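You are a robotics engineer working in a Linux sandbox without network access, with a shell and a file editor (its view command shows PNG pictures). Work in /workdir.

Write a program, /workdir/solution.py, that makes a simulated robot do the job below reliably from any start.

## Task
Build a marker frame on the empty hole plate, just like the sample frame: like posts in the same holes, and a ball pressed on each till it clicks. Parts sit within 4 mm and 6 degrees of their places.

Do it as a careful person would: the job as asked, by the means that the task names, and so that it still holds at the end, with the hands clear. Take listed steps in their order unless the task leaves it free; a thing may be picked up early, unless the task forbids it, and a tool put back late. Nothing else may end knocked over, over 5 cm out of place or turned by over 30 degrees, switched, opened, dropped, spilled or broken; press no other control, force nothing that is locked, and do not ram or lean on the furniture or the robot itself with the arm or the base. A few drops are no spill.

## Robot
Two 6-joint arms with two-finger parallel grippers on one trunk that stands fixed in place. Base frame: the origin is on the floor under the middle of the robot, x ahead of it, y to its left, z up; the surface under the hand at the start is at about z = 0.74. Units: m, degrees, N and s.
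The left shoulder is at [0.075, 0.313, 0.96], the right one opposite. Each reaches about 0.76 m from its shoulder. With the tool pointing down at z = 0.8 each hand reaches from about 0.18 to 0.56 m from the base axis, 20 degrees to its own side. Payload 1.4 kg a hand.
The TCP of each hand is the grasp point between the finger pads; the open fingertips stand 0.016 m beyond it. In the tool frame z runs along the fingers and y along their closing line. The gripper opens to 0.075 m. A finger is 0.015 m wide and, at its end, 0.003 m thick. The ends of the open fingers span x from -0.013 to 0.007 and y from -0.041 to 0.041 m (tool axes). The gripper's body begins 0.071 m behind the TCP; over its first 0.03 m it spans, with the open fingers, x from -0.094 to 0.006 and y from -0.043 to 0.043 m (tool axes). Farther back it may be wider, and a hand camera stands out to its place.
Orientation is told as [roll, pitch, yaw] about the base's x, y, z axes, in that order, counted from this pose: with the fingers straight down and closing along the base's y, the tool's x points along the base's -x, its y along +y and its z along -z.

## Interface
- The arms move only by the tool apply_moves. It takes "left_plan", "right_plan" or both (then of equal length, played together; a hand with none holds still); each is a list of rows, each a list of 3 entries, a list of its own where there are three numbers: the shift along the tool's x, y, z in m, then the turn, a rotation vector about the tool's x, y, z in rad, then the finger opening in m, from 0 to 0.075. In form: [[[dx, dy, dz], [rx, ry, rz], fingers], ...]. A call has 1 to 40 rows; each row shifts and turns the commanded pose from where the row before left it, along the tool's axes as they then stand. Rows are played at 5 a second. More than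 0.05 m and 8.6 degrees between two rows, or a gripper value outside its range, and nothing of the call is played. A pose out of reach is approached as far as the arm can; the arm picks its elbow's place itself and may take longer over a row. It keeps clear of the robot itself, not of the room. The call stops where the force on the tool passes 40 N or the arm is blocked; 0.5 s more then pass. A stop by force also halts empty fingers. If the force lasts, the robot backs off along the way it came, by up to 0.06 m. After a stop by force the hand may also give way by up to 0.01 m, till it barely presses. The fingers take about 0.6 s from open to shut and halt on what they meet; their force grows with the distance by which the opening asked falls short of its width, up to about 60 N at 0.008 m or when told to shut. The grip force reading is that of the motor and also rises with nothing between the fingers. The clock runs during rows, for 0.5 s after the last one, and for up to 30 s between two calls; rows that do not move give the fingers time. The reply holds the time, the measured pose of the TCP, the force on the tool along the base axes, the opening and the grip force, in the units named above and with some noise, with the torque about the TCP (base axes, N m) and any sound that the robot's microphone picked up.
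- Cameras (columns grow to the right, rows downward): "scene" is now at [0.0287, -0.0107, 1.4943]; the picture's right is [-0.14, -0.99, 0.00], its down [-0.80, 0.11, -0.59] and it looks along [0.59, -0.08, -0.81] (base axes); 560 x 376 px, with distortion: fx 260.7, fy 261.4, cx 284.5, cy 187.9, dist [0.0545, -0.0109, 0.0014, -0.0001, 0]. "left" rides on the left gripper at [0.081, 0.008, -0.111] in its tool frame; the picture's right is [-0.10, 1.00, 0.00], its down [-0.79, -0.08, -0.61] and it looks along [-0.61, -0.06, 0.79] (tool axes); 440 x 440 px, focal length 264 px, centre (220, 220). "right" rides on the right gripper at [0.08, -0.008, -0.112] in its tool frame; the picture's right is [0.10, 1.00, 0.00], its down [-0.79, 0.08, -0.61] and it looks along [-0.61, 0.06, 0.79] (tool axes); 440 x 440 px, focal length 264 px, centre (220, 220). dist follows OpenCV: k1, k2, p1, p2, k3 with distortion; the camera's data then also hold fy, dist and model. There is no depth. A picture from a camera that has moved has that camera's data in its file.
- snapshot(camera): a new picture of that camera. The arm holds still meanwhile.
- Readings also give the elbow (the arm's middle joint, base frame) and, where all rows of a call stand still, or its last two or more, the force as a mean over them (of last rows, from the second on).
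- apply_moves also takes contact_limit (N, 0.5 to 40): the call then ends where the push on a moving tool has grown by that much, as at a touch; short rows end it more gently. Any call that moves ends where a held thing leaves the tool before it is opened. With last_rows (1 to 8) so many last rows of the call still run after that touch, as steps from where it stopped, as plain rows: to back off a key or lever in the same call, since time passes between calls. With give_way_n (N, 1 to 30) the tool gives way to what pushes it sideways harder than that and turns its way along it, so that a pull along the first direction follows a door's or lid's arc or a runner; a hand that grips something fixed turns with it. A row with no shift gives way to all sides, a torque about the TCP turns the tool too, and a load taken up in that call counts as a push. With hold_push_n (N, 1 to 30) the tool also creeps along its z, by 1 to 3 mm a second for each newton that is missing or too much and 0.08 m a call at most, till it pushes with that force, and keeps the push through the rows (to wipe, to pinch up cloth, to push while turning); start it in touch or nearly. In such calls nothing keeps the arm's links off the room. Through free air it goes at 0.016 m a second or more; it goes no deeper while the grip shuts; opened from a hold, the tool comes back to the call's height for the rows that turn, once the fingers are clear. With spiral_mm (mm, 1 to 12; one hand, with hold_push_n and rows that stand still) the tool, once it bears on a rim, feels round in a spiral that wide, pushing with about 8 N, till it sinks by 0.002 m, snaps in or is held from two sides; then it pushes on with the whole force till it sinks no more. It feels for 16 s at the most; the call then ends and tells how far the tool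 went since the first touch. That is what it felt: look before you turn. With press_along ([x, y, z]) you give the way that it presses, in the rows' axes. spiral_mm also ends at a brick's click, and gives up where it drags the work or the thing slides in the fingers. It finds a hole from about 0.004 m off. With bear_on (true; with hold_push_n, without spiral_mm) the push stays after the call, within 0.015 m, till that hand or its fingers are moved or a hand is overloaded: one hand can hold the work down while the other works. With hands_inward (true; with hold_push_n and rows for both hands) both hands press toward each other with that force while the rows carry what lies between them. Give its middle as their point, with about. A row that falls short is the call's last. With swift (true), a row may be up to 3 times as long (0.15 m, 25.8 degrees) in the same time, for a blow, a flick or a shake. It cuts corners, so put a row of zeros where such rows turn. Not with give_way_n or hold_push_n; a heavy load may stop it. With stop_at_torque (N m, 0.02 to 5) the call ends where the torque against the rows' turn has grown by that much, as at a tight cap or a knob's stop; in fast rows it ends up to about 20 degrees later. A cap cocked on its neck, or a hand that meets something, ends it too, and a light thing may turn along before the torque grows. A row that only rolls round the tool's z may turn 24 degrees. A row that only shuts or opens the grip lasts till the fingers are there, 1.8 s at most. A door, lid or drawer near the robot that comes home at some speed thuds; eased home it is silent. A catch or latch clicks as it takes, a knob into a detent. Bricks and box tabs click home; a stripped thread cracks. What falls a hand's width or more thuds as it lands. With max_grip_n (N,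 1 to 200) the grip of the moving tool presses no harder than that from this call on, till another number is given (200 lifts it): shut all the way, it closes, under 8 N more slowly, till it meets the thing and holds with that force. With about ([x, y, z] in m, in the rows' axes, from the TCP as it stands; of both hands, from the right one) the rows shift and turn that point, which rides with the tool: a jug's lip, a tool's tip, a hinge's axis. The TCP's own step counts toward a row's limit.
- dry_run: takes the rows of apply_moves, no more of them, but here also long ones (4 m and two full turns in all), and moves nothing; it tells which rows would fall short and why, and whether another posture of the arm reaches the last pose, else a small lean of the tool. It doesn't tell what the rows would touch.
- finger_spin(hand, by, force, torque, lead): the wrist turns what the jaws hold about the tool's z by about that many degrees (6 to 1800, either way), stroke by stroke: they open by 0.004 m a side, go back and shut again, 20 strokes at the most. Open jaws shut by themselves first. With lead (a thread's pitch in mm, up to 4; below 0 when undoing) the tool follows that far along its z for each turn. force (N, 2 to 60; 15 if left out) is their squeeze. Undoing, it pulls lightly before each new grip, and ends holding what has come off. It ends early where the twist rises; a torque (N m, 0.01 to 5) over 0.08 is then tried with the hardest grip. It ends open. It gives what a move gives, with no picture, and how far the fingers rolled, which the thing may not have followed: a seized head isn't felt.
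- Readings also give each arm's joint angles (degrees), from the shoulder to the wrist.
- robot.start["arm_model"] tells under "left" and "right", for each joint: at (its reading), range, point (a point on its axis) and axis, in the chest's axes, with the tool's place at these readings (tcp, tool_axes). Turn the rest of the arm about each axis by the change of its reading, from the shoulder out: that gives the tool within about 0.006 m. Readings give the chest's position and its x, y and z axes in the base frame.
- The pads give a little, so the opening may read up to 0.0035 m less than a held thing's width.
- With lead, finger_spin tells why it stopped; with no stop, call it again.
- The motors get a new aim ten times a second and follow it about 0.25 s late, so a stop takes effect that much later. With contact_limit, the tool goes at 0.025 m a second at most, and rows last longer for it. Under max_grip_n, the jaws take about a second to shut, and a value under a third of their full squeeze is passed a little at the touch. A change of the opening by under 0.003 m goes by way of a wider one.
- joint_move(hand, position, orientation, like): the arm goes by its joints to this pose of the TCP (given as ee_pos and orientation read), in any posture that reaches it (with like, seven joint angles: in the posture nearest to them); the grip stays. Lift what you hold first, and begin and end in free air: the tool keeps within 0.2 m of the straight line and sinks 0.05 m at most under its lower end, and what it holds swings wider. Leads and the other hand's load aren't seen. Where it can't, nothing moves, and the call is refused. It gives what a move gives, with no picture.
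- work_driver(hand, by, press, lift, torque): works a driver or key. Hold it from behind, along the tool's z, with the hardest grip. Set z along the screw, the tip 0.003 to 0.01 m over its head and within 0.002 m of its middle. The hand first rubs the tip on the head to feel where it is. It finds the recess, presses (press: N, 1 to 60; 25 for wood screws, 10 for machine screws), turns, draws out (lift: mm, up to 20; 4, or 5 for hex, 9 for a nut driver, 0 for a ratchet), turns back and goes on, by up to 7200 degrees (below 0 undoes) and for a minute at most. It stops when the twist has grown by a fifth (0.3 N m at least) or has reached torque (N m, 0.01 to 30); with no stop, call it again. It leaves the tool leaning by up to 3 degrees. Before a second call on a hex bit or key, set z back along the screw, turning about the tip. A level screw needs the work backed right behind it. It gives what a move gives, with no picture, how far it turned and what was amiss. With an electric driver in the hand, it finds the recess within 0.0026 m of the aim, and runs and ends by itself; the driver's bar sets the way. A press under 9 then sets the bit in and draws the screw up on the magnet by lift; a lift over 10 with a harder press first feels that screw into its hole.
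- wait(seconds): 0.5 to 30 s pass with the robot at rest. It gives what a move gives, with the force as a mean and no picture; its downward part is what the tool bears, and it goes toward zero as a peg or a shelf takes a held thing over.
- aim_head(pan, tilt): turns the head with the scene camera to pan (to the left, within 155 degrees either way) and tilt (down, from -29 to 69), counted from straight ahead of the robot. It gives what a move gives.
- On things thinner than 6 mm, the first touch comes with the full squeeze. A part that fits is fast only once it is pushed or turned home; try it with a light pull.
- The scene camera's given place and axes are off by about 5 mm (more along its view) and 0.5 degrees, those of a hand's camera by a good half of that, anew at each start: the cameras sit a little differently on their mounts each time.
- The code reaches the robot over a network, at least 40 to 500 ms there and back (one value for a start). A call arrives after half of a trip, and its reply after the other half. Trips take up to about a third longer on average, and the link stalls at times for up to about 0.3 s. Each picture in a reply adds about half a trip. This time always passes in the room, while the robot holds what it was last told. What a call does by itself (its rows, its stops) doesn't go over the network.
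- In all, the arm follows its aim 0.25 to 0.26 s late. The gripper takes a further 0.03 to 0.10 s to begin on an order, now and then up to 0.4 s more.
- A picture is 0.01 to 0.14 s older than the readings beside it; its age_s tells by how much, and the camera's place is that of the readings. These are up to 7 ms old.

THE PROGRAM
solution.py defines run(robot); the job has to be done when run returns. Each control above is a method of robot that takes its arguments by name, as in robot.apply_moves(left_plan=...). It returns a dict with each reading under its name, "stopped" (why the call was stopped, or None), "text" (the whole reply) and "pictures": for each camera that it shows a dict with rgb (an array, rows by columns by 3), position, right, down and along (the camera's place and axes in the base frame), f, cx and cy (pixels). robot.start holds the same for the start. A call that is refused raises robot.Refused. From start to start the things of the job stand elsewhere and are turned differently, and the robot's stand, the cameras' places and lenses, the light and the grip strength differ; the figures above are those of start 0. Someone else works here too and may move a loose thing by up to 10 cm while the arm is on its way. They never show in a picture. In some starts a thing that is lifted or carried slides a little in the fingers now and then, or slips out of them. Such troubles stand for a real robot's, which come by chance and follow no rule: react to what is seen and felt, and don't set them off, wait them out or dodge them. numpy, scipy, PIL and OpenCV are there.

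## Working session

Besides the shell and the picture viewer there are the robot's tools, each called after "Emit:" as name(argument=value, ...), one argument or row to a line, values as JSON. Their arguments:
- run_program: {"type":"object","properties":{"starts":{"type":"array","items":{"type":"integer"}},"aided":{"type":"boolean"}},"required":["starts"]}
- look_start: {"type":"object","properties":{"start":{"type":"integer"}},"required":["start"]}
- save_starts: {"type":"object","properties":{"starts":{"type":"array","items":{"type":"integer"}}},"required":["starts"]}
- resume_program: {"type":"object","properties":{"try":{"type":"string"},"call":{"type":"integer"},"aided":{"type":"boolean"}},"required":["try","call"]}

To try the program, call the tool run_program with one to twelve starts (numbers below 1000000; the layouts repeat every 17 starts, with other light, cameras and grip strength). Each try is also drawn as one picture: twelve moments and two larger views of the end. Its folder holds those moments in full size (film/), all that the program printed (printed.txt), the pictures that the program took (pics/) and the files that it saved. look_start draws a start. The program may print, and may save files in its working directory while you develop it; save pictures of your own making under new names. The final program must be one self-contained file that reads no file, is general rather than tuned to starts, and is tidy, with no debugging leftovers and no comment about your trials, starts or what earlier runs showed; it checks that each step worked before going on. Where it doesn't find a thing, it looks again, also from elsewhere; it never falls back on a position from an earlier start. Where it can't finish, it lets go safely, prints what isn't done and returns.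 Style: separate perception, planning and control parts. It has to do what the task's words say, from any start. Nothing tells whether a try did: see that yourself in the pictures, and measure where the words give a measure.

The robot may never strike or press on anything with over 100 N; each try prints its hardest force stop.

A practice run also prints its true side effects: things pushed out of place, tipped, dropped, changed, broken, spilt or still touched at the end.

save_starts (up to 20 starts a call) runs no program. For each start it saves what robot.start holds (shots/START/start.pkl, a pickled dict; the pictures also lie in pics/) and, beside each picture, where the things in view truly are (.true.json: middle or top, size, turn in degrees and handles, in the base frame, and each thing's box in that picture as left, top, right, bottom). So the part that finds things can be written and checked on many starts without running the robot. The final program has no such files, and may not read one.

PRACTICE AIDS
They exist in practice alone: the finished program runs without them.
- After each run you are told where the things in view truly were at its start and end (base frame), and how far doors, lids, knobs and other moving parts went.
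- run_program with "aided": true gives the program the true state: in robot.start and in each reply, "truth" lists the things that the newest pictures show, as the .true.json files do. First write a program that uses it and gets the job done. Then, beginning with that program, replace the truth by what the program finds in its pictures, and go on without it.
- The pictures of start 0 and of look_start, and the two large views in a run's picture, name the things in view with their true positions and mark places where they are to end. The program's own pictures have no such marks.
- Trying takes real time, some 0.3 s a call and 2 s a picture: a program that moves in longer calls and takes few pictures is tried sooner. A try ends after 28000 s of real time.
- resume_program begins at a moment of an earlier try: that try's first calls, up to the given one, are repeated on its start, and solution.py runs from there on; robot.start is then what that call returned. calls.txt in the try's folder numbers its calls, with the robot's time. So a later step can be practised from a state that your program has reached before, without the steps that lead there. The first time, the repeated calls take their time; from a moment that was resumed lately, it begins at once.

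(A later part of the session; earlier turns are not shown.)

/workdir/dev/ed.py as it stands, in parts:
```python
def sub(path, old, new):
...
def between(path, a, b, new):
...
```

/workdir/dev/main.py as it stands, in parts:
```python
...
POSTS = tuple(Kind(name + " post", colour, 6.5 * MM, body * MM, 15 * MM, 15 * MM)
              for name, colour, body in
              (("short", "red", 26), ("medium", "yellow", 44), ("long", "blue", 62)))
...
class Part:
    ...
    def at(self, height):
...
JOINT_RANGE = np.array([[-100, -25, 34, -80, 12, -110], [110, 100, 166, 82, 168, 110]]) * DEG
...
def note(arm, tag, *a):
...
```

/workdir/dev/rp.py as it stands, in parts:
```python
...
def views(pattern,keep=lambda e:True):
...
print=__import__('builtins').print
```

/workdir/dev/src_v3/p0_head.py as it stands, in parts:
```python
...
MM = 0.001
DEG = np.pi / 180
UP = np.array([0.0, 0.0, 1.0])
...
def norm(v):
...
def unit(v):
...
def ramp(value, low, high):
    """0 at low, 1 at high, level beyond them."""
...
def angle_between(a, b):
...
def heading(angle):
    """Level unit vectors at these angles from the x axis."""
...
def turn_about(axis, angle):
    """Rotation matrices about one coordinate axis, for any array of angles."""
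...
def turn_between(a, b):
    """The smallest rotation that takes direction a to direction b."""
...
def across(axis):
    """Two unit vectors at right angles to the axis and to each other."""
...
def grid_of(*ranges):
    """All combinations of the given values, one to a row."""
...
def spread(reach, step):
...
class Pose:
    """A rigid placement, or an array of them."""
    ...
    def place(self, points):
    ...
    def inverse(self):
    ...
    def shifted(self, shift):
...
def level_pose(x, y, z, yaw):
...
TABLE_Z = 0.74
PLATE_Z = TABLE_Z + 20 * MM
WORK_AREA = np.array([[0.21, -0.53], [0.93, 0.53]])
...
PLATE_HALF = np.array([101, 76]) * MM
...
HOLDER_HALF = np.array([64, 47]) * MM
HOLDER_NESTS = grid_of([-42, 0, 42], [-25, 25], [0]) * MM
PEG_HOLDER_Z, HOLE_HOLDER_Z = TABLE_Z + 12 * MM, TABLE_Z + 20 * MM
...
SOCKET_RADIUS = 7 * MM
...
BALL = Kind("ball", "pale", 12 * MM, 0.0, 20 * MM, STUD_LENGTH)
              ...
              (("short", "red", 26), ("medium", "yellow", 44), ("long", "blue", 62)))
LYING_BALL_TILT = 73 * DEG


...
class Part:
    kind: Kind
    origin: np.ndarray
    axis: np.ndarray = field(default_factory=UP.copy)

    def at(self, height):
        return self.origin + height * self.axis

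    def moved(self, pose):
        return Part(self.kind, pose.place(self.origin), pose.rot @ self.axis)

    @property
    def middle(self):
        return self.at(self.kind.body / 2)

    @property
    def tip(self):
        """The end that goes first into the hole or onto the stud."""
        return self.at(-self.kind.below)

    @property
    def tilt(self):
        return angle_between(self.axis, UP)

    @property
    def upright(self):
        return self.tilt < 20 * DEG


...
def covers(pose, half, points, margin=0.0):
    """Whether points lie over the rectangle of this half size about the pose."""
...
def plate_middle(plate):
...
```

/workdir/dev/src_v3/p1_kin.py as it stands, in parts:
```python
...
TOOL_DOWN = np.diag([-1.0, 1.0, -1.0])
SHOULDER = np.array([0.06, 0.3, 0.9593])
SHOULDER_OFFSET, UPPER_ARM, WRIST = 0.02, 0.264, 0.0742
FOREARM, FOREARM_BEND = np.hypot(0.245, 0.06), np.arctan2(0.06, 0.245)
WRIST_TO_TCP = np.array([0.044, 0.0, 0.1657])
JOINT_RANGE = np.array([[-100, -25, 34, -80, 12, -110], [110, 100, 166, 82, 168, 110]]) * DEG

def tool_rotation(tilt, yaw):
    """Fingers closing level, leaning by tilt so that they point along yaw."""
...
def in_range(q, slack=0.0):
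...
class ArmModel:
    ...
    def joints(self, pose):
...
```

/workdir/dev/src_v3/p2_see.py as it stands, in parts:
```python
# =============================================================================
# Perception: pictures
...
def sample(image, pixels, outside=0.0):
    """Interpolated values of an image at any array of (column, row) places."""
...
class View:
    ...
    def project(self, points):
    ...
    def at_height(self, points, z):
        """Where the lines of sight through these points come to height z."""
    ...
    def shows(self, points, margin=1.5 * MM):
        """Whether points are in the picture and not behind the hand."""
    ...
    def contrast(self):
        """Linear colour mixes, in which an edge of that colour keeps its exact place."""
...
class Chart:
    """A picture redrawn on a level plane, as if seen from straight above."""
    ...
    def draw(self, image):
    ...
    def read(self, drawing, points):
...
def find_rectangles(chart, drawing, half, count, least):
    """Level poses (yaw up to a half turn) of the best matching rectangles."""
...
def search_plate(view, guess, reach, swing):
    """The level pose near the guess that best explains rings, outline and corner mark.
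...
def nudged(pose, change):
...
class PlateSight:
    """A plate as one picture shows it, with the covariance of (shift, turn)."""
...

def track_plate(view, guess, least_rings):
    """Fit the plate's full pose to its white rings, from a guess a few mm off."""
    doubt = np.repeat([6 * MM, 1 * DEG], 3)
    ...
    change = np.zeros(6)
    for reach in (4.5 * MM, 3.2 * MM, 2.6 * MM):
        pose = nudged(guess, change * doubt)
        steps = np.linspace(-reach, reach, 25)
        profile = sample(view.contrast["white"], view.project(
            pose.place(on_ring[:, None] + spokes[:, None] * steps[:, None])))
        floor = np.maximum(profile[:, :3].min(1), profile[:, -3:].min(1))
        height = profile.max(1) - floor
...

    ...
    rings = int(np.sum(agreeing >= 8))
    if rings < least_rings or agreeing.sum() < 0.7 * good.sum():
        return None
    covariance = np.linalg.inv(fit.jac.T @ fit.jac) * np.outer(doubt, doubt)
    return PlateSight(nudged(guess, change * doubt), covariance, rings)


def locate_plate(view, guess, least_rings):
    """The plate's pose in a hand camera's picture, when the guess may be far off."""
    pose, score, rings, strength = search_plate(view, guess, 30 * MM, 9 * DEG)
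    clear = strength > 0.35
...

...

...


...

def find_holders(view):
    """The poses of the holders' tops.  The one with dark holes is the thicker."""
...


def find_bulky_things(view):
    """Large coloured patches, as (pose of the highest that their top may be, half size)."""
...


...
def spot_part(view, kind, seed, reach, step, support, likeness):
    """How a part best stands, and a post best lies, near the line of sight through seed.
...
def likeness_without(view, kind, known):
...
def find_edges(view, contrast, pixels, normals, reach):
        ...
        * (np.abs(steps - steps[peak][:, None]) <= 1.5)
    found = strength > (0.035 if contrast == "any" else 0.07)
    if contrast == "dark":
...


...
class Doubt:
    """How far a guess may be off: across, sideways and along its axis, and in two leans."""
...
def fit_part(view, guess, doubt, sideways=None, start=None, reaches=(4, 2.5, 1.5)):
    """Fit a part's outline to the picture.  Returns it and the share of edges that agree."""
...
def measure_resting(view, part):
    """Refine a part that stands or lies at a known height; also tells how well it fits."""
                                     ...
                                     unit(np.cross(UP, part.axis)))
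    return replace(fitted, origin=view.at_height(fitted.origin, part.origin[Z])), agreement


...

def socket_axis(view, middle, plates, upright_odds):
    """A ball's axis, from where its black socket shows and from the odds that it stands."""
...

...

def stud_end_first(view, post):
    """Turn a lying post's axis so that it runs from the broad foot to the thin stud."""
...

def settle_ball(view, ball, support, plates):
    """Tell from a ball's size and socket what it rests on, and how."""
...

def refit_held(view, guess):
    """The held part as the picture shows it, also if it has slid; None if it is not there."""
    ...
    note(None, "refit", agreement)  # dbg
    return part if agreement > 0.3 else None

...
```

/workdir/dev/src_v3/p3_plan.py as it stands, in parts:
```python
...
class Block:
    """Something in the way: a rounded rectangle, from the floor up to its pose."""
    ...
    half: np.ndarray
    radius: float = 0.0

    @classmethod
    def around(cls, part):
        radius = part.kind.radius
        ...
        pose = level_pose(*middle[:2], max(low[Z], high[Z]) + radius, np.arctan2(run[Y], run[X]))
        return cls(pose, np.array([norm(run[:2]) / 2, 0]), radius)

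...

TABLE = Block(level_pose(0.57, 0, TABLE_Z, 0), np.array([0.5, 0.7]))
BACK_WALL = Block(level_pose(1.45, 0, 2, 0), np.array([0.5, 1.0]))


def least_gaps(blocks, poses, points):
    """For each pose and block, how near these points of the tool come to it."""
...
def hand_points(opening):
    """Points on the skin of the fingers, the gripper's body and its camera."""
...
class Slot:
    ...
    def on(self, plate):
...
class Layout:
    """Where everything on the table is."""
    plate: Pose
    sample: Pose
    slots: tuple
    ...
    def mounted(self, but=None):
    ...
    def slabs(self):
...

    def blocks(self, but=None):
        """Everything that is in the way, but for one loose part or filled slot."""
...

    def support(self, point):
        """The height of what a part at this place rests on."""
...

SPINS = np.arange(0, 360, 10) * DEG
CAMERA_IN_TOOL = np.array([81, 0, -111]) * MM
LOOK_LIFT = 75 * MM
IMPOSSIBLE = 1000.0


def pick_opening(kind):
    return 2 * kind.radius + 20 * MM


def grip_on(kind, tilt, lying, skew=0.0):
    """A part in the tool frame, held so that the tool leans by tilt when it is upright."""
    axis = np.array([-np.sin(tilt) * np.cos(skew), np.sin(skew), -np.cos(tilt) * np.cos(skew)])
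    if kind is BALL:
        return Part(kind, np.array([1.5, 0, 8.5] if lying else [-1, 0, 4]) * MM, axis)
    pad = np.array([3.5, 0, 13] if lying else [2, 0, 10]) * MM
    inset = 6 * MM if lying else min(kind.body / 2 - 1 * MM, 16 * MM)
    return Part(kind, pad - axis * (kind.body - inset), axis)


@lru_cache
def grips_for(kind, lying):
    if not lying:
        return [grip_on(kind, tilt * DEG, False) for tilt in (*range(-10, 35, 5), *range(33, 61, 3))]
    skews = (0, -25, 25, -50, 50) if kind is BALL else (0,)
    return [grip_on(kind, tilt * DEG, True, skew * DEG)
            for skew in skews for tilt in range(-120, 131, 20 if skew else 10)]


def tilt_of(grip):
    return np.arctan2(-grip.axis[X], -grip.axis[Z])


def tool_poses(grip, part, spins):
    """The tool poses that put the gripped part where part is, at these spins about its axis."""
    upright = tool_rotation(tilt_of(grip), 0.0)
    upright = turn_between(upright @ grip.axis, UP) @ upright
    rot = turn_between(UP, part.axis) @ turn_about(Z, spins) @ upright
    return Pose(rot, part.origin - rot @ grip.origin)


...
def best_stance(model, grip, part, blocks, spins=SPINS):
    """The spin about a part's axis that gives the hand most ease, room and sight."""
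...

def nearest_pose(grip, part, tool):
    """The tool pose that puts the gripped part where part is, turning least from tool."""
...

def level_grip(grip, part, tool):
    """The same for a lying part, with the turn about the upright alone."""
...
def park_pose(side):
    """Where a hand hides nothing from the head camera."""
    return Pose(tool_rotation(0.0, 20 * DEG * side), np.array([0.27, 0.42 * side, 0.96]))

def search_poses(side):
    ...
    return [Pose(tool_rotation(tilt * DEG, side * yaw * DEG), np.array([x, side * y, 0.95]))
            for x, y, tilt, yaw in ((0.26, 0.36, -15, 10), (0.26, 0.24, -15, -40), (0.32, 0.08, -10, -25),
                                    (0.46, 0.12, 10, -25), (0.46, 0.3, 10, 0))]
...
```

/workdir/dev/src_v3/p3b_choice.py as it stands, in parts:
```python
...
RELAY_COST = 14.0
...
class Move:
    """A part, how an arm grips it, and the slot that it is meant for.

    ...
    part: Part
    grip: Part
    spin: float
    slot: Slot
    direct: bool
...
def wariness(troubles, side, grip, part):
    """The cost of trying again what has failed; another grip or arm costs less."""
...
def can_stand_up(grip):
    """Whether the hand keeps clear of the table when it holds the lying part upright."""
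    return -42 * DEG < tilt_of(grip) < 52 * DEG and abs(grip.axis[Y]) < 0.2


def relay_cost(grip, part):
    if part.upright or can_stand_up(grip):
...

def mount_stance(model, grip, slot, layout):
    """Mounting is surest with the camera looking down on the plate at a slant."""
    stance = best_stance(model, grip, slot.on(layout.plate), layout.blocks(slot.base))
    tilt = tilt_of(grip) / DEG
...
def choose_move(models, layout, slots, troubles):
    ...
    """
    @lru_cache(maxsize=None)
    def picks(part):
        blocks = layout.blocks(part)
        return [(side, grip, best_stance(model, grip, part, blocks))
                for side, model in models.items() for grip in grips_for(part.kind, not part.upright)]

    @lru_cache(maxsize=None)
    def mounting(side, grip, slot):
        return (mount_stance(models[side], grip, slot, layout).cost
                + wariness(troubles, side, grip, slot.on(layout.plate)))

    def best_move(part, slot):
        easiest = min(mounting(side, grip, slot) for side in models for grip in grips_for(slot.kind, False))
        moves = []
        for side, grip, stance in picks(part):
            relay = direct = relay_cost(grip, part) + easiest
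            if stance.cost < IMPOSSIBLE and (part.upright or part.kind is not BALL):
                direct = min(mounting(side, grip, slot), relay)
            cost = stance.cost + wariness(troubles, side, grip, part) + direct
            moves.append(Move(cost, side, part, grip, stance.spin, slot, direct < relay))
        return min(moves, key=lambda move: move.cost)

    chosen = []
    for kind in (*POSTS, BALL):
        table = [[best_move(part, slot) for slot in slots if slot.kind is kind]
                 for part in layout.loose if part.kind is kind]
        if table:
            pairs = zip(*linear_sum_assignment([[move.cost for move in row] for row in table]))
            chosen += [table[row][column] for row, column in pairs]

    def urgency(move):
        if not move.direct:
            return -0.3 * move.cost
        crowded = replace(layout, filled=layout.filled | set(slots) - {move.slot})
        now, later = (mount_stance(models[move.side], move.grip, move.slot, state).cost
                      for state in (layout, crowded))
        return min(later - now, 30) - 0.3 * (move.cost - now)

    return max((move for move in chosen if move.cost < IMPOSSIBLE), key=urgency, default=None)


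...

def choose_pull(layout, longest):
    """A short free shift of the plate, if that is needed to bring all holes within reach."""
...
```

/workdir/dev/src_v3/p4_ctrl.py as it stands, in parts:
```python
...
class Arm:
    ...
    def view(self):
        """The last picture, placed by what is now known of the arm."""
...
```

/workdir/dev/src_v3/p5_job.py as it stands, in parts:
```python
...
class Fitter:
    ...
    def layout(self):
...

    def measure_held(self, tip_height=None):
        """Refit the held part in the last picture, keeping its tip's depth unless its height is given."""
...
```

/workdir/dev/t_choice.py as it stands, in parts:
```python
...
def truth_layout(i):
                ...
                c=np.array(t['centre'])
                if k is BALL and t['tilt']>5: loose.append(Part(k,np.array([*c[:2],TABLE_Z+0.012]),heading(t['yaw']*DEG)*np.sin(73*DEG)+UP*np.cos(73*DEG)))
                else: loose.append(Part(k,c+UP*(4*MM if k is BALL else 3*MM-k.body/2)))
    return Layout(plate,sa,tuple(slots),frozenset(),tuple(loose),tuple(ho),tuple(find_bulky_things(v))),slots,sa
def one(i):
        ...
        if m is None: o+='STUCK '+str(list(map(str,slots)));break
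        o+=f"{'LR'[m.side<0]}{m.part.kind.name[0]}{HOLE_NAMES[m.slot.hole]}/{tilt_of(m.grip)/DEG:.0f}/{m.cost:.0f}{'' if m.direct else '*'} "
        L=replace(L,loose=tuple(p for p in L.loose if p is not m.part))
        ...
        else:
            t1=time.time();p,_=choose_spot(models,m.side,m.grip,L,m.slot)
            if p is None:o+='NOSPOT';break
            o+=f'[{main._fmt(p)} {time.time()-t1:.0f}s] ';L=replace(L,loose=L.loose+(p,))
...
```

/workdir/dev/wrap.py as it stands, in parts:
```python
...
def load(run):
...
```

View /workdir/dev/v/m.png

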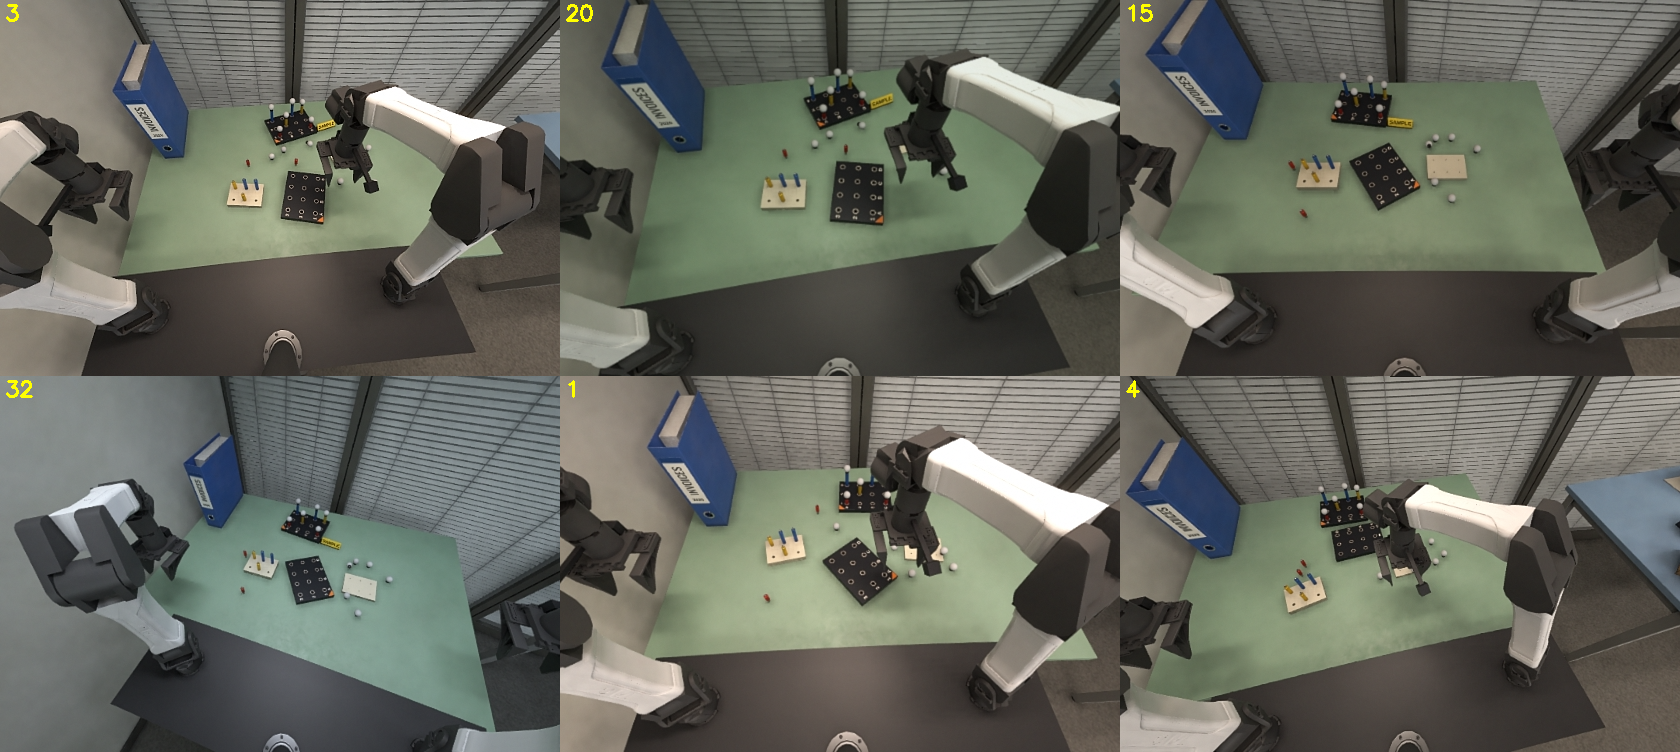

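```bash
cd /workdir && cat > dev/e1.py <<'E'
import sys;sys.path.insert(0,'/workdir/dev')
from ed import *
# ---- things, kinematics
sub('p0_head.py','''    axis: np.ndarray = field(default_factory=UP.copy)

''','''    axis: np.ndarray = field(default_factory=UP.copy)
    votes: np.ndarray = 0.0    # of a ball: what the looks so far say for each of BALL_AXES

''')
sub('p0_head.py','''LYING_BALL_TILT = 73 * DEG
''','''
# The ways in which a ball may rest: on its socket, on sphere and socket, or on the sphere alone.
LYING_BALL_TILT = 73 * DEG
BALL_TILTS = np.r_[0, np.repeat([LYING_BALL_TILT, *np.array([90, 105, 120, 135, 150, 170]) * DEG], 60)]
BALL_AXES = (heading(np.arange(len(BALL_TILTS)) * 6 * DEG) * np.sin(BALL_TILTS)[:, None]
             + UP * np.cos(BALL_TILTS)[:, None])
''')
sub('p1_kin.py','0.3, 0.9593]','0.3, 0.96]')
sub('p1_kin.py','0.0, 0.1657]','0.0, 0.1661]')
sub('p1_kin.py','[[-100, -25,','[[-100, -15,')

# ---- perception
between('p2_see.py','def find_holders','def find_bulky_things','''def find_table(view):
    """The middle and half size of the table's top."""
    chart = Chart(view, WORK_AREA[0] - 0.15, WORK_AREA[1] + 0.15, 4 * MM, TABLE_Z)
    green = (chart.draw(view.likeness["green"]) > 0.5).astype(np.uint8)
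    labels = cv2.connectedComponents(cv2.morphologyEx(green, cv2.MORPH_OPEN, np.ones((5, 5))))[1]
    top = chart.points[labels == 1 + np.bincount(labels.ravel(), minlength=2)[1:].argmax()]
    low, high = np.percentile(top, [0.1, 99.9], axis=0)
    return level_pose(*(low + high) / 2, 0), (high - low)[:2] / 2


def find_holders(view):
    """The poses of the holders' tops.  The one with dark holes is the thicker."""
    chart = Chart(view, *WORK_AREA, 3 * MM, PEG_HOLDER_Z)
    poses = find_rectangles(chart, chart.draw(view.likeness["beige"]), HOLDER_HALF, 2, 0.45)
    nests = HOLDER_NESTS[:, None] + grid_of(*[spread(8 * MM, 2 * MM)] * 2, [0])
    lights = [sample(view.contrast["white"], view.project(pose.place(nests))) for pose in poses]
    shades = [np.median(light.min(1)) / np.median(light) for light in lights]
    limit = np.mean(shades) if len(shades) == 2 else 0.62
    return [Pose(pose.rot, view.at_height(pose.pos, HOLE_HOLDER_Z if shade < limit else PEG_HOLDER_Z))
            for pose, shade in zip(poses, shades)]


''')
between('p2_see.py','def socket_axis','def stud_end_first','''def socket_votes(view, middle, plates):
    """For each of BALL_AXES, how well the black round a ball suits a socket that points so."""
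    ray = unit(middle - view.eye)
    plane = np.array(across(ray))
    offsets = grid_of(*[spread(23 * MM, 1 * MM)] * 2)
    points = middle + offsets @ plane
    known = view.shows(points)
    on_ball = norm(offsets) < BALL.radius
    for plate in plates:
        for z in (TABLE_Z, PLATE_Z):
            known &= on_ball | ~covers(plate_middle(plate), PLATE_HALF, view.at_height(points, z), 3 * MM)
    r, g, b = sample(view.rgb, view.project(points)).T
    light = (r + g + b) / 3
    black = (ramp(light / max(np.percentile(light[on_ball], 80), 0.05), 0.47, 0.18)
             * ramp((g - (r + b) / 2) / np.maximum(light, 0.25), 0.21, 0.1))

    pointing = -BALL_AXES @ plane.T
    sine, cosine = norm(pointing)[:, None], (BALL_AXES @ ray)[:, None]
    along = unit(pointing) @ offsets.T
    aside = (unit(pointing)[:, ::-1] * [1, -1]) @ offsets.T
    bulge = np.abs(cosine) * np.sqrt(np.maximum(SOCKET_RADIUS ** 2 - aside ** 2, 0))
    socket = ((np.abs(aside) < SOCKET_RADIUS) & (along > 10 * MM * sine - bulge)
              & (along < BALL.below * sine + bulge) & (~on_ball | (cosine > 0)))
    return socket @ ((black - 0.33) * known) + 9 * (BALL_TILTS <= LYING_BALL_TILT)


''')
between('p2_see.py','def settle_ball','def refit_held','''def settle_ball(view, ball, votes, support, plates):
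    """Tell from a ball's size and socket, and from earlier votes, what it rests on and how."""
    middle = fit_part(view, ball, Doubt((15 * MM,) * 3, (0.1 * DEG,) * 2))[0].origin
    floors = np.array([support(point) for point in middle + 12 * MM * heading(np.arange(8) * 45 * DEG)])
    standing, lying = (min(floors + lift - middle[Z], key=abs) for lift in (BALL.below, BALL.radius))
    odds = min((lying / (3.5 * MM)) ** 2, 4) - min((standing / (3.5 * MM)) ** 2, 4)
    votes = votes + socket_votes(view, middle, plates) + 2.5 * odds * (BALL_TILTS == 0)
    miss = lying if votes.argmax() else standing
    height = middle[Z] + miss * (-5 * MM < miss < 16 * MM)
    note(None, "settle", middle[Z] / MM, odds, miss / MM, "margin", votes[0] - votes[1:].max())  # dbg
    return Part(BALL, view.at_height(middle, height), BALL_AXES[votes.argmax()], votes)


def study_part(view, guess, support, known, plates):
    """Find a part near a guess in a hand camera's picture, and how it stands or lies."""
    kind = guess.kind
    likeness = likeness_without(view, kind, known)
    floor = (lambda _: guess.origin[Z] - BALL.below) if kind is BALL else support
    seed = spot_part(view, kind, guess.middle, 22 * MM, 1.5 * MM, floor, likeness)[0][1].middle
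    options = [(0.0, None)]
    for score, part in spot_part(view, kind, seed, 5 * MM, 0.6 * MM, floor, likeness):
        if score > 0.45:
            if kind is BALL:
                unmoved = norm(part.origin - guess.origin) < 13 * MM
                part = settle_ball(view, part, unmoved * guess.votes, support, plates)
            elif not part.upright:
                part = stud_end_first(view, part)
            part, agreement = measure_resting(view, part)
            note(None, "study", score, agreement, part)  # dbg
            if agreement > 0.35:
                options.append((score + 2 * agreement, part))
    return max(options, key=score_of)[1]


''')
sub('p2_see.py','''    return replace(fitted, origin=view.at_height(fitted.origin, part.origin[Z])), agreement''',
'''    return replace(part, origin=view.at_height(fitted.origin, part.origin[Z]), axis=fitted.axis), agreement''')
sub('p2_see.py','''    found = strength > (0.035 if contrast == "any" else 0.07)''','''    found = strength > (0.07 if contrast == "dark" else 0.035)''')
sub('p2_see.py','''def locate_plate(view, guess, least_rings):
    """The plate's pose in a hand camera's picture, when the guess may be far off."""
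    pose, score, rings, strength = search_plate(view, guess, 30 * MM, 9 * DEG)''','''def locate_plate(view, guess, least_rings, reach):
    """The plate's pose in a hand camera's picture, when the guess may be off by reach."""
    pose, score, rings, strength = search_plate(view, guess, reach, 9 * DEG)''')
sub('p2_see.py','''    if rings < least_rings or agreeing.sum() < 0.7 * good.sum():
        return None
    covariance = np.linalg.inv(fit.jac.T @ fit.jac) * np.outer(doubt, doubt)
    return PlateSight(nudged(guess, change * doubt), covariance, rings)
''','''    pose = nudged(guess, change * doubt)
    if rings < least_rings or agreeing.sum() < 0.7 * good.sum() or table_share(view, pose) > 0.04:
        return None
    return PlateSight(pose, np.linalg.inv(fit.jac.T @ fit.jac) * np.outer(doubt, doubt), rings)
''')
sub('p2_see.py','''def track_plate(view''','''def table_share(view, plate):
    """How much of a plate's top shows the table instead, as it does if the plate is a hole off."""
    points = plate_middle(plate).place(grid_of(*np.linspace(7 * MM - PLATE_HALF, PLATE_HALF - 7 * MM, 15).T, [0]))
    return np.mean(sample(view.likeness["green"], view.project(points)) * view.shows(points))


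def track_plate(view''')
E
python3 dev/e1.py && bash dev/build.sh && cat > dev/t_share.py <<'E'
import sys;sys.path.insert(0,'/workdir/dev')
from rp import *
A=[];B=[];R=[]
for i,e in enumerate(views('019*',lambda e:e['name']=='refit_held' and e['caller']=='measure_held')):
    v=e['view'];pl=e['layout'].plate;g=e['args'][0]
    if i%2==0 and covers(plate_middle(pl),PLATE_HALF,g.origin):
        A.append(table_share(v,pl));B.append([table_share(v,pl.shifted(pl.rot@np.array(s)*0.05)) for s in ([1,0,0],[-1,0,0],[0,1,0],[0,-1,0])])
    if g.kind is not BALL and i%2==0 or e['result'] is None:
        D=Doubt((3 * MM, 1 * MM, 3 * MM), (1 * DEG, 0.5 * DEG));p,a=fit_part(v,g,D,v.tool.rot[:,Y])
        off=replace(g,origin=g.origin+v.tool.rot[:,Y]*0.045);a0=fit_part(v,off,D,v.tool.rot[:,Y])[1]
        R.append((int(e['run'][-2:]),e['n'],e['result'] is None,a,a0,norm(p.origin-e['result'].origin)/MM if e['result'] else 0))
A=np.array(A);B=np.array(B);R=np.array(R)
np.set_printoptions(precision=3)
print(len(A),np.percentile(A,[50,90,99,100]),np.percentile(B,[0,1,5,10,20,50]))
print(R[R[:,2]>0]);print(np.percentile(R[:,3:],[0,1,5,50,95,99,100],axis=0))
E
python3 dev/t_share.py
```

```text
499 [0.    0.001 0.008 0.018] [0.    0.    0.    0.    0.    0.116]
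[[ 26.    433.      1.      0.222   0.      0.   ]
 [ 27.    105.      1.      1.      0.      0.   ]
 [ 27.    155.      1.      0.929   0.      0.   ]
 [ 32.     74.      1.      0.933   0.      0.   ]
 [ 32.    181.      1.      1.      0.      0.   ]]
[[0.222 0.    0.   ]
 [0.705 0.    0.   ]
 [0.854 0.    0.   ]
 [1.    0.    0.01 ]
 [1.    0.267 2.837]
 [1.    0.371 4.318]
 [1.    0.385 7.164]]
```

```bash
cd /workdir && cat > dev/jumps.py <<'E'
import sys,glob;sys.path.insert(0,'/workdir/dev')
import wrap,numpy as np
for run in sorted(glob.glob('/workdir/runs/'+sys.argv[1])):
    L=wrap.load(run);last={};o=[]
    for n,(name,k,r) in enumerate(L):
        if isinstance(r,dict) and r.get('truth'):
            for t in r['truth']:
                if t['name'] in('hole plate','post holder','ball holder'):
                    p=np.array(t['centre'][:2]+[t['yaw']/1000])
                    if t['name'] in last and np.linalg.norm(p-last[t['name']])>0.004:o.append((n,t['name'],np.round((p-last[t['name']])*1000).tolist()))
                    last[t['name']]=p
    print(run[-11:],len(L),o)
E
python3 dev/jumps.py '01[89]*'; grep -c "" runs/019_start17/*.txt; grep -l -i "moved" runs/01[89]*/*.txt | head -20;  grep -h "has moved\|not where" runs/01[89]*/notes.txt | head -50 | cut -c1-60 | tr '\n' ';'
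```

```text
/018_start1 0 []
018_start14 0 []
/018_start2 424 []
/018_start4 0 []
019_start17 430 []
019_start18 751 []
019_start20 939 []
019_start21 282 []
019_start22 740 []
019_start23 787 []
019_start24 374 []
019_start25 372 []
019_start26 967 []
019_start27 623 []
019_start29 423 [(393, 'ball holder', [10.0, -2.0, -6.0])]
019_start32 740 []
runs/019_start17/calls.txt:429
runs/019_start17/notes.txt:592
runs/019_start17/printed.txt:1
runs/018_start1/notes.txt
runs/018_start1/printed.txt
runs/018_start4/notes.txt
runs/018_start4/printed.txt
runs/019_start23/notes.txt
runs/019_start23/printed.txt
[699] !! the ball has moved;[729] !! the ball has moved;[777] !! the ball is not where it was;[806] !! the ball has moved;[429] !! the plate is not where it was;[435] !! the plate is not where it was;[257] !! the ball is not where it was;[288] !! the ball is not where it was;[280] !! the short post is not where it was;[291] !! the short post has moved;[343] !! the short post is not where it was;[354] !! the short post has moved;[412] !! the short post is not where it was;[423] !! the short post has moved;[498] !! the short post is not where it was;[532] !! the short post is not where it was;[545] !! the short post is not where it was;[628] !! the short post is not where it was;[649] !! the short post has moved;[662] !! the short post is not where it was;[710] !! the ball is not where it was;[720] !! the ball is not where it was;[730] !! the ball is not where it was;[440] !! the ball is not where it was;[450] !! the ball is not where it was;[74] !! the medium post is not where it was;[423] !! the ball is not where it was;[433] !! the ball is not where it was;[636] !! the ball is not where it was;[274] !! the ball has moved;[576] !! the ball is not where it was;[598] !! the ball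 is not where it was;[608] !! the ball is not where it was;[700] !! the ball is not where it was;[710] !! the ball is not where it was;[350] !! the ball is not where it was;[464] !! the ball is not where it was;[537] !! the ball is not where it was;[547] !! the ball is not where it was;[557] !! the ball is not where it was;[567] !! the ball is not where it was;[577] !! the ball is not where it was;[587] !! the ball is not where it was;[597] !! the ball is not where it was;[632] !! the ball is not where it was;[642] !! the ball is not where it was;[657] !! the ball is not where it was;[682] !! the ball is not where it was;[697] !! the ball is not where it was;[707] !! the ball is not where it was;
```

```bash
cd /workdir && cat > dev/e2.py <<'E'
import sys;sys.path.insert(0,'/workdir/dev')
from ed import *
sub('p2_see.py','return part if agreement > 0.3 else None','return part if agreement > 0.4 else None')
f='p3_plan.py'
sub(f,'''    radius: float = 0.0

''','''    radius: float = 0.0
    room: float = 10 * MM    # how far the hand would like to keep from it

''')
sub(f,'np.array([norm(run[:2]) / 2, 0]), radius)','np.array([norm(run[:2]) / 2, 0]), radius, 18 * MM)')
between(f,'TABLE = Block','def least_gaps','''TABLE = Block(level_pose(0.57, 0, TABLE_Z, 0), np.array([0.5, 0.7]))
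ROBOT_BODY = Block(level_pose(-0.03, 0, 0.89, 0), np.array([0.2, 0.5]), room=28 * MM)


''')
sub(f,'''    """Where everything on the table is."""
    plate: Pose''','''    """Where everything on the table is."""
    table: Block
    plate: Pose''')
between(f,'    def blocks(self','    def support','''    def walls(self):
        """Behind and beside the table there may be walls."""
        ways = np.array([[1, 0], [0, 1], [0, -1]]) * (self.table.half + 1)
        return [Block(self.table.pose.shifted([*way, 1]), np.ones(2), room=20 * MM) for way in ways]

    def blocks(self, but=None):
        """Everything that is in the way, but for one loose part or filled slot."""
        parts = [part for part in self.loose if part is not but] + self.mounted(but)
        return [TABLE, ROBOT_BODY, *self.walls(), *self.slabs(), *(Block(*patch) for patch in self.clutter),
                *map(Block.around, parts)]

    def on_table(self, part):
        return covers(self.table.pose, self.table.half, part.middle, -25 * MM)

''')
between(f,'SPINS = ','def nearest_pose','''SPINS = np.arange(0, 360, 10) * DEG
LEANS = np.arange(-39, 52, 3) * DEG
SQUARE = np.array([0, 180]) * DEG
CAMERA_IN_TOOL = np.array([81, 0, -111]) * MM
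LOOK_LIFT = 75 * MM
IMPOSSIBLE = 1000.0


@dataclass(frozen=True, eq=False)
class Stance:
    """A pose of the tool at a part, and that part in the tool frame."""
    cost: float
    tool: Pose
    grip: Part


def cost_of(option):
    return option.cost


def pick_opening(grip):
    return 2 * (grip.kind.radius + abs(grip.origin[Y])) + 20 * MM


def tilt_of(grip):
    """How far the tool leans when the gripped part is upright."""
    return np.arctan2(-grip.axis[X], -grip.axis[Z])


@lru_cache
def upright_grips(kind):
    """An upright part in the tool frame, for each lean of the tool."""
    pad = np.array([-1, 0, 4] if kind is BALL else [2, 0, 10]) * MM
    height = 0.0 if kind is BALL else max(kind.body / 2 + 1 * MM, kind.body - 16 * MM)
    axes = UP @ tool_rotation(np.r_[-10:35:5, 33:61:3] * DEG, 0.0)
    return [Part(kind, pad - axis * height, axis) for axis in axes]


def stance_costs(model, poses, grip, blocks):
    """For tool poses with this grip: how much the hand lacks ease, room and sight of the part."""
    q = model.joints(poses)
    possible = in_range(q) & in_range(model.joints(poses.shifted(LOOK_LIFT * UP)), 3 * DEG)
    possible &= poses.rot[:, Z, Z] < -0.4
    costs = np.full(len(q), IMPOSSIBLE)
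    if not possible.any():
        return costs
    poses, q = poses[possible], q[possible]
    gaps = least_gaps(blocks, poses, hand_points(round(pick_opening(grip), 3)))
    wanted = np.array([block.room for block in blocks])
    crowding = np.sum((np.maximum(wanted - gaps, 0) / (5 * MM)) ** 2, -1)
    crowding[np.any(gaps < wanted / 7, -1)] = IMPOSSIBLE
    sight_lines = np.linspace([grip.tip, grip.origin], [CAMERA_IN_TOOL] * 2, 14)[2:].reshape(-1, 3)
    parts = [block for block in blocks if block.radius] or [ROBOT_BODY]
    hidden = 2 * ramp(least_gaps(parts, poses, sight_lines).min(-1), 9 * MM, 2 * MM)
    to_limit = np.minimum(q - JOINT_RANGE[0], JOINT_RANGE[1] - q).min(-1)
    strain = ((q[:, 5] / (80 * DEG)) ** 2 + ((q[:, 4] - np.pi / 2) / (45 * DEG)) ** 2
              + 2 * ramp(q[:, 2], 65 * DEG, 34 * DEG) + 2 * ramp(to_limit, 8 * DEG, 0)
              + 30 * poses.rot[:, Z, Y] ** 2)
    costs[possible] = np.minimum(crowding + hidden + strain, IMPOSSIBLE)
    return costs


def upright_stance(model, grip, part, blocks):
    """The best of the tool poses that put the gripped part where an upright part is."""
    rot = tool_rotation(tilt_of(grip), 0.0)
    rot = turn_about(Z, SPINS) @ turn_between(rot @ grip.axis, UP) @ rot
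    poses = Pose(rot, part.origin - rot @ grip.origin)
    costs = stance_costs(model, poses, grip, blocks)
    return Stance(costs.min(), poses[costs.argmin()], grip)


def lying_stances(model, part, blocks, skews, aside=0.0):
    """Ways to grip a lying part, with the tool's yaw off the part's heading by one of the skews.

    A ball's middle then sits so far aside from the tool's middle plane.
    """
    lean, skew = grid_of(LEANS, skews).T
    rot = tool_rotation(lean, np.arctan2(part.axis[Y], part.axis[X]) + skew)
    if part.kind is BALL:
        pad, spot = np.array([1.5 * MM, aside, 8.5 * MM]), part.origin
    else:
        pad, spot = np.array([3.5, 0, 13]) * MM, part.at(part.kind.body - 6 * MM)
    poses = Pose(rot, spot - rot @ pad)
    costs = stance_costs(model, poses, Part(part.kind, pad), blocks) + (10 if aside else 25) * np.sin(skew) ** 2
    return [Stance(costs[index], poses[index], part.moved(poses[index].inverse()))
            for index in np.flatnonzero(costs < IMPOSSIBLE)]


def ways_to_take(model, part, blocks):
    """The stances from which a part can be gripped.  A lying ball may also be taken askew or endwise."""
    if part.upright:
        return [upright_stance(model, grip, part, blocks) for grip in upright_grips(part.kind)]
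    if part.kind is not BALL:
        return lying_stances(model, part, blocks, SQUARE)
    stances = lying_stances(model, part, blocks, np.add.outer(SQUARE, spread(56 * DEG, 8 * DEG)).ravel())
    for sign in (-1, 1):
        stances += lying_stances(model, part, blocks, sign * 90 * DEG + spread(16 * DEG, 4 * DEG), -sign * 4 * MM)
    return stances


''')
between(f,'def level_grip','# ======','')
sub(f,'''20 * DEG * side), np.array([0.27, 0.42 * side, 0.96]))''','''10 * DEG * side), np.array([0.27, 0.395 * side, 0.96]))''')
sub(f,'((0.26, 0.36, -15, 10), (0.26, 0.24, -15, -40), (0.32, 0.08, -10, -25),','((0.28, 0.36, -10, 5), (0.3, 0.24, -10, -35), (0.33, 0.08, 0, -40),')

f='p3b_choice.py'
sub(f,'''    """A part, how an arm grips it, and the slot that it is meant for.''','''    """A part, the arm that takes it and how, and the slot that it is meant for.''')
sub(f,'''    grip: Part
    spin: float
    slot: Slot''','''    stance: Stance
    slot: Slot''')
between(f,'def relay_cost','def mount_stance','''def overturn_cost(tilt):
    """The more a ball lies on its head, the harder it is to stand up."""
    return (np.maximum(tilt - LYING_BALL_TILT, 0) / (8 * DEG)) ** 2


def relay_cost(grip):
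    """The cost of putting a part down and taking it anew; twice if it cannot be stood up at once."""
    if can_stand_up(grip):
        return RELAY_COST + (tilt_of(grip) / (45 * DEG)) ** 2
    return 2 * RELAY_COST + overturn_cost(angle_between(tool_rotation(LEANS[2:-2], 0.0) @ grip.axis, UP).min())


''')
sub(f,'return -42 * DEG < tilt_of(grip) < 52 * DEG and abs(grip.axis[Y]) < 0.2','return -40 * DEG < tilt_of(grip) < 52 * DEG and abs(grip.axis[Y]) < 0.2')
sub(f,'stance = best_stance(model, grip, slot.on','stance = upright_stance(model, grip, slot.on')
between(f,'    @lru_cache(maxsize=None)\n    def picks','def choose_pull','''    @lru_cache(maxsize=None)
    def picks(part):
        """The best ways to take a part, as (cost, cost of a relay, side, stance)."""
        ways = [(stance.cost + wariness(troubles, side, stance.grip, part), relay_cost(stance.grip), side, stance)
                for side, model in models.items() for stance in ways_to_take(model, part, layout.blocks(part))]
        return sorted(ways, key=lambda way: way[0] + way[1])[:60]

    @lru_cache(maxsize=None)
    def mounting(side, grip, slot):
        return (mount_stance(models[side], grip, slot, layout).cost
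                + wariness(troubles, side, grip, slot.on(layout.plate)))

    def best_move(part, slot):
        easiest = min(mounting(side, grip, slot) for side in models for grip in upright_grips(slot.kind))
        moves = [Move(IMPOSSIBLE, 0, part, None, slot, False)]
        for cost, relay, side, stance in picks(part):
            moves.append(Move(cost + relay + easiest, side, part, stance, slot, False))
            if cost < IMPOSSIBLE and (part.upright or part.kind is not BALL):
                moves.append(Move(cost + mounting(side, stance.grip, slot), side, part, stance, slot, True))
        return min(moves, key=cost_of)

    chosen = []
    for kind in (*POSTS, BALL):
        table = [[best_move(part, slot) for slot in slots if slot.kind is kind]
                 for part in layout.loose if part.kind is kind]
        if table:
            pairs = zip(*linear_sum_assignment([[move.cost for move in row] for row in table]))
            chosen += [table[row][column] for row, column in pairs]

    def urgency(move):
        if not move.direct:
            return 10 * (not move.part.upright) - 0.3 * move.cost
        crowded = replace(layout, filled=layout.filled | set(slots) - {move.slot})
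        now, later = (mount_stance(models[move.side], move.stance.grip, move.slot, state).cost
                      for state in (layout, crowded))
        return min(later - now, 30) - 0.3 * (move.cost - now)

    return max((move for move in chosen if move.cost < IMPOSSIBLE), key=urgency, default=None)


def free_places(layout, count):
    """Well spaced places on the table with much room, in easy reach of both arms."""
    places = grid_of(np.arange(0.3, 0.63, 0.02), spread(0.4, 0.02), [TABLE_Z])
    room = np.min([block.gaps(places) for block in layout.blocks() if block is not TABLE], axis=0)
    merit = np.minimum(room, 70 * MM) - 0.1 * norm(places - [0.42, 0, TABLE_Z]) - (room < 30 * MM)
    chosen = []
    for place in places[np.argsort(-merit)]:
        if len(chosen) < count and all(norm(place - other) > 70 * MM for other in chosen):
            chosen.append(place)
    return chosen


def standing_spots(models, side, held, layout, slot):
    """Ways to stand the held part on the table; the costs include taking it on to the slot."""
    blocks = layout.blocks()
    mounts = sorted(((mount_stance(model, grip, slot, layout).cost, model, grip)
                     for model in models.values() for grip in upright_grips(held.kind)), key=score_of)[:8]
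    for place in free_places(layout, 14):
        part = Part(held.kind, place + held.kind.below * UP)
        stance = upright_stance(models[side], held, part, blocks)
        if stance.cost < IMPOSSIBLE:
            later = min(cost + upright_stance(model, grip, part, blocks).cost for cost, model, grip in mounts)
            yield replace(stance, cost=stance.cost + later - mounts[0][0])


def lying_spots(models, side, held, layout):
    """Ways to lay the held part on the table; the costs include standing it up afterwards."""
    blocks, kind = layout.blocks(), held.kind
    tilts = angle_between(tool_rotation(LEANS, 0.0) @ held.axis, UP)
    if kind is BALL:
        unfit = overturn_cost(tilts) + IMPOSSIBLE * (tilts < 60 * DEG)
    else:
        unfit = ((tilts - 90 * DEG) / (2 * DEG)) ** 2
    for place in free_places(layout, 8):
        for yaw in np.arange(0, 360, 20) * DEG:
            rot = tool_rotation(LEANS, yaw)
            poses = Pose(rot, place + kind.radius * UP - rot @ held.middle)
            costs = stance_costs(models[side], poses, held, blocks)
            best = np.argmin(costs + unfit)
            if costs[best] + unfit[best] < IMPOSSIBLE:
                later = min((stance.cost + relay_cost(stance.grip) for model in models.values()
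                             for stance in lying_stances(model, held.moved(poses[best]), blocks, SQUARE)),
                            default=IMPOSSIBLE)
                yield Stance(costs[best] + unfit[best] + later, poses[best], held)


def choose_spot(models, side, held, layout, slot):
    """The stance that puts the held part down so that it is easiest to go on from there, or None."""
    spots = list(standing_spots(models, side, held, layout, slot))
    if all(spot.cost > RELAY_COST for spot in spots):
        spots += lying_spots(models, side, held, layout)
    return min(spots, key=cost_of, default=None)


''')
E
python3 dev/e2.py && bash dev/build.sh && python3 - <<'E'
s=open('/workdir/dev/t_choice.py').read()
s=s.replace("heading(t['yaw']*DEG)*np.sin(73*DEG)+UP*np.cos(73*DEG)","heading(LY[i][1]*DEG)*np.sin(LY[i][0]*DEG)+UP*np.cos(LY[i][0]*DEG)")
s=s.replace("PAT={","LY={1:(150,110),3:(73,190),5:(73,324),7:(90,345),9:(73,342),10:(73,144),15:(120,6)}\nPAT={")
s=s.replace("Layout(plate,sa,","Layout(Block(*find_table(v)),plate,sa,")
s=s.replace("tilt_of(m.grip)","tilt_of(m.stance.grip)")
s=s.replace("p,_=choose_spot(models,m.side,m.grip,L,m.slot)\n            if p is None:o+='NOSPOT';break","sp=choose_spot(models,m.side,m.stance.grip,L,m.slot)\n            if sp is None:o+='NOSPOT';break\n            p=sp.grip.moved(sp.tool);o+=f'y{m.stance.grip.axis[1]:.1f} c{m.stance.cost:.0f} s{sp.cost:.0f}'")
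open('/workdir/dev/t_choice.py','w').write(s)
E
time python3 dev/t_choice.py
```

```text
0 [6, 6]LmD3/36/2 LsA1/10/0 LsD1/33/2 LlA3/10/0 LlC3/25/1 LmB2/15/0 LbD3/39/3 RbA1/15/1 LbC3/25/2 RbA3/39/3 RbB2/30/2 RbD1/25/2 9s
1 [6, 6]LmD3/15/0 LsA1/25/2 LsD1/48/7 LlA3/20/1 LmB2/20/0 LlC3/20/0 RbD3/126/32* y-0.1 c3 s18[b@[340. 200. 752.]ax[0.54 0.8  0.25] 1s] LbD3/36/16* y-0.0 c1 s1[b@[400. 160. 760.] 0s] LbD3/15/1 LbD1/39/4 RbB2/10/0 RbA3/10/0 RbA1/10/0 RbC3/33/2 12s
2 [6, 6]LmD3/5/1 LsD1/10/0 LlC3/10/0 LlA3/25/1 LmB2/10/0 LsA1/25/1 LbD3/10/0 RbD1/10/0 RbC3/10/0 RbA3/33/2 RbB2/20/1 LbA1/39/4 9s
3 [6, 6]RmD3/25/1 RlC3/25/1 LlA3/10/0 LmB2/25/1 RsD1/20/1 LsA1/25/1 RbB2/-28/16* y-0.0 c2 s1[b@[ 340. -260.  760.] 0s] RbD3/30/2 RbC3/10/0 RbD1/10/0 RbB2/10/0 LbA1/39/4 RbA3/39/4 11s
4 [6, 6]PULL [-36.37 -21.     0.  ] ['medium post at B2'] LmD3/25/1 LmB2/39/4 LlA3/39/3 LlC3/30/1 LsD1/39/4 LsA1/20/21* y0.0 c0 s0[s@[340.  60. 755.] 0s] RsA1/48/6 RbA1/51/12 RbB2/45/5 LbD3/25/1 RbC3/42/4 LbD1/39/4 RbA3/33/2 7s
5 [6, 6]LmD3/36/2 LsA1/10/0 LlC3/33/2 LlA3/25/1 LmB2/20/0 LsD1/36/4 RbA3/52/18* y0.0 c2 s1[b@[340.  60. 760.] 0s] RbD3/39/4 LbA1/10/0 LbA3/25/1 RbB2/42/4 RbD1/20/1 RbC3/45/6 10s
6 [6, 6]LmD3/42/4 LsA1/15/0 LmB2/25/1 LsD1/30/2 LlC3/39/3 LlA3/33/2 RbC3/42/4 LbA1/15/1 LbB2/25/2 RbD3/39/4 LbA3/42/5 RbD1/20/3 8s
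7 [6, 6]LsD1/10/0 LsA1/15/0 LmB2/15/0 LlA3/25/1 LlC3/25/1 LmD3/25/1 RbD3/15/1 RbC3/10/0 RbA3/25/1 RbD1/25/2 RbB2/33/2 RbA1/-48/43* y-1.0 c15 s17[b@[ 300. -140.  752.]ax[0.96 0.1  0.27] 1s] RbA1/42/16* y0.0 c1 s1[b@[320. 180. 760.] 0s] LbA1/15/1 11s
8 [6, 6]LsD1/36/3 LsA1/20/1 RlC3/39/3 LlA3/36/3 LmB2/33/2 RmD3/42/4 RbD3/30/2 RbD1/10/0 LbA1/20/1 RbB2/30/2 RbC3/36/3 LbA3/42/4 8s
9 [6, 6]LsD1/45/5 LmD3/25/2 LmB2/15/0 LsA1/36/2 LlC3/25/1 LlA3/20/0 RbD3/91/30* y-0.0 c2 s18[b@[ 300. -200.  752.]ax[0.48 0.83 0.29] 1s] RbD3/34/16* y0.0 c1 s1[b@[340. -80. 760.] 0s] LbD3/20/1 LbC3/10/0 RbB2/25/1 RbA3/25/2 RbA1/10/1 RbD1/45/5 13s
10 [6, 6]LmD3/10/0 LsA1/25/2 LmB2/15/0 LlC3/10/0 LlA3/15/0 LsD1/15/1 RbD3/36/4 RbD1/-37/20* y0.1 c5 s1[b@[ 300. -120.  760.] 0s] RbB2/30/2 LbD1/15/1 RbC3/25/2 RbA1/33/3 RbA3/15/2 10s
11 [6, 6]LmD3/39/3 LsD1/25/1 LmB2/25/1 LsA1/10/0 LlC3/36/2 LlA3/30/1 RbD3/45/5 LbA1/10/0 LbC3/39/3 LbB2/30/2 RbD1/33/2 LbA3/30/13 8s
12 [6, 6]RlC3/39/2 LlA3/33/2 LmB2/30/1 LsD1/39/4 RsA1/39/4 RmD3/39/3 RbD3/33/3 RbC3/39/4 RbA1/30/2 LbA3/33/2 RbB2/33/2 RbD1/15/3 8s
13 [6, 6]LmD3/15/0 LsA1/10/0 LsD1/25/1 LmB2/10/0 LlC3/10/0 LlA3/10/0 RbD3/20/1 LbA1/33/2 RbB2/42/4 RbC3/10/0 RbA3/10/0 LbD1/20/1 9s
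14 [6, 6]RsD1/10/0 LmB2/39/3 LlA3/42/4 RmD3/45/4 RlC3/51/12 LsA1/57/29 RbD3/30/2 RbD1/10/1 RbA1/20/1 RbB2/25/2 RbA3/39/4 RbC3/36/3 7s
15 [6, 6]LsD1/30/2 LmD3/15/0 LsA1/15/1 LlC3/10/0 LlA3/10/0 LmB2/15/0 LbD1/33/2 RbB2/36/3 RbA1/15/1 RbA3/20/1 RbC3/45/11 RbD3/150/48* y0.0 c3 s42[b@[ 400. -220.  752.]ax[ 0.93  0.34 -0.16] 1s] RbD3/78/30* y0.0 c1 s18[b@[ 360. -160.  752.]ax[0.48 0.84 0.26] 1s] RbD3/45/17* y0.0 c1 s1[b@[360. 240. 760.] 0s] LbD3/15/1 12s
16 [6, 6]LmD3/42/4 LsA1/10/0 LmB2/25/1 LlC3/39/3 LlA3/30/1 LsD1/36/3 RbD3/33/3 RbD1/15/1 RbC3/39/4 RbB2/36/3 RbA1/33/2 LbA3/42/4 7s
real	1m24.005s
user	2m42.135s
sys	0m0.405s
```

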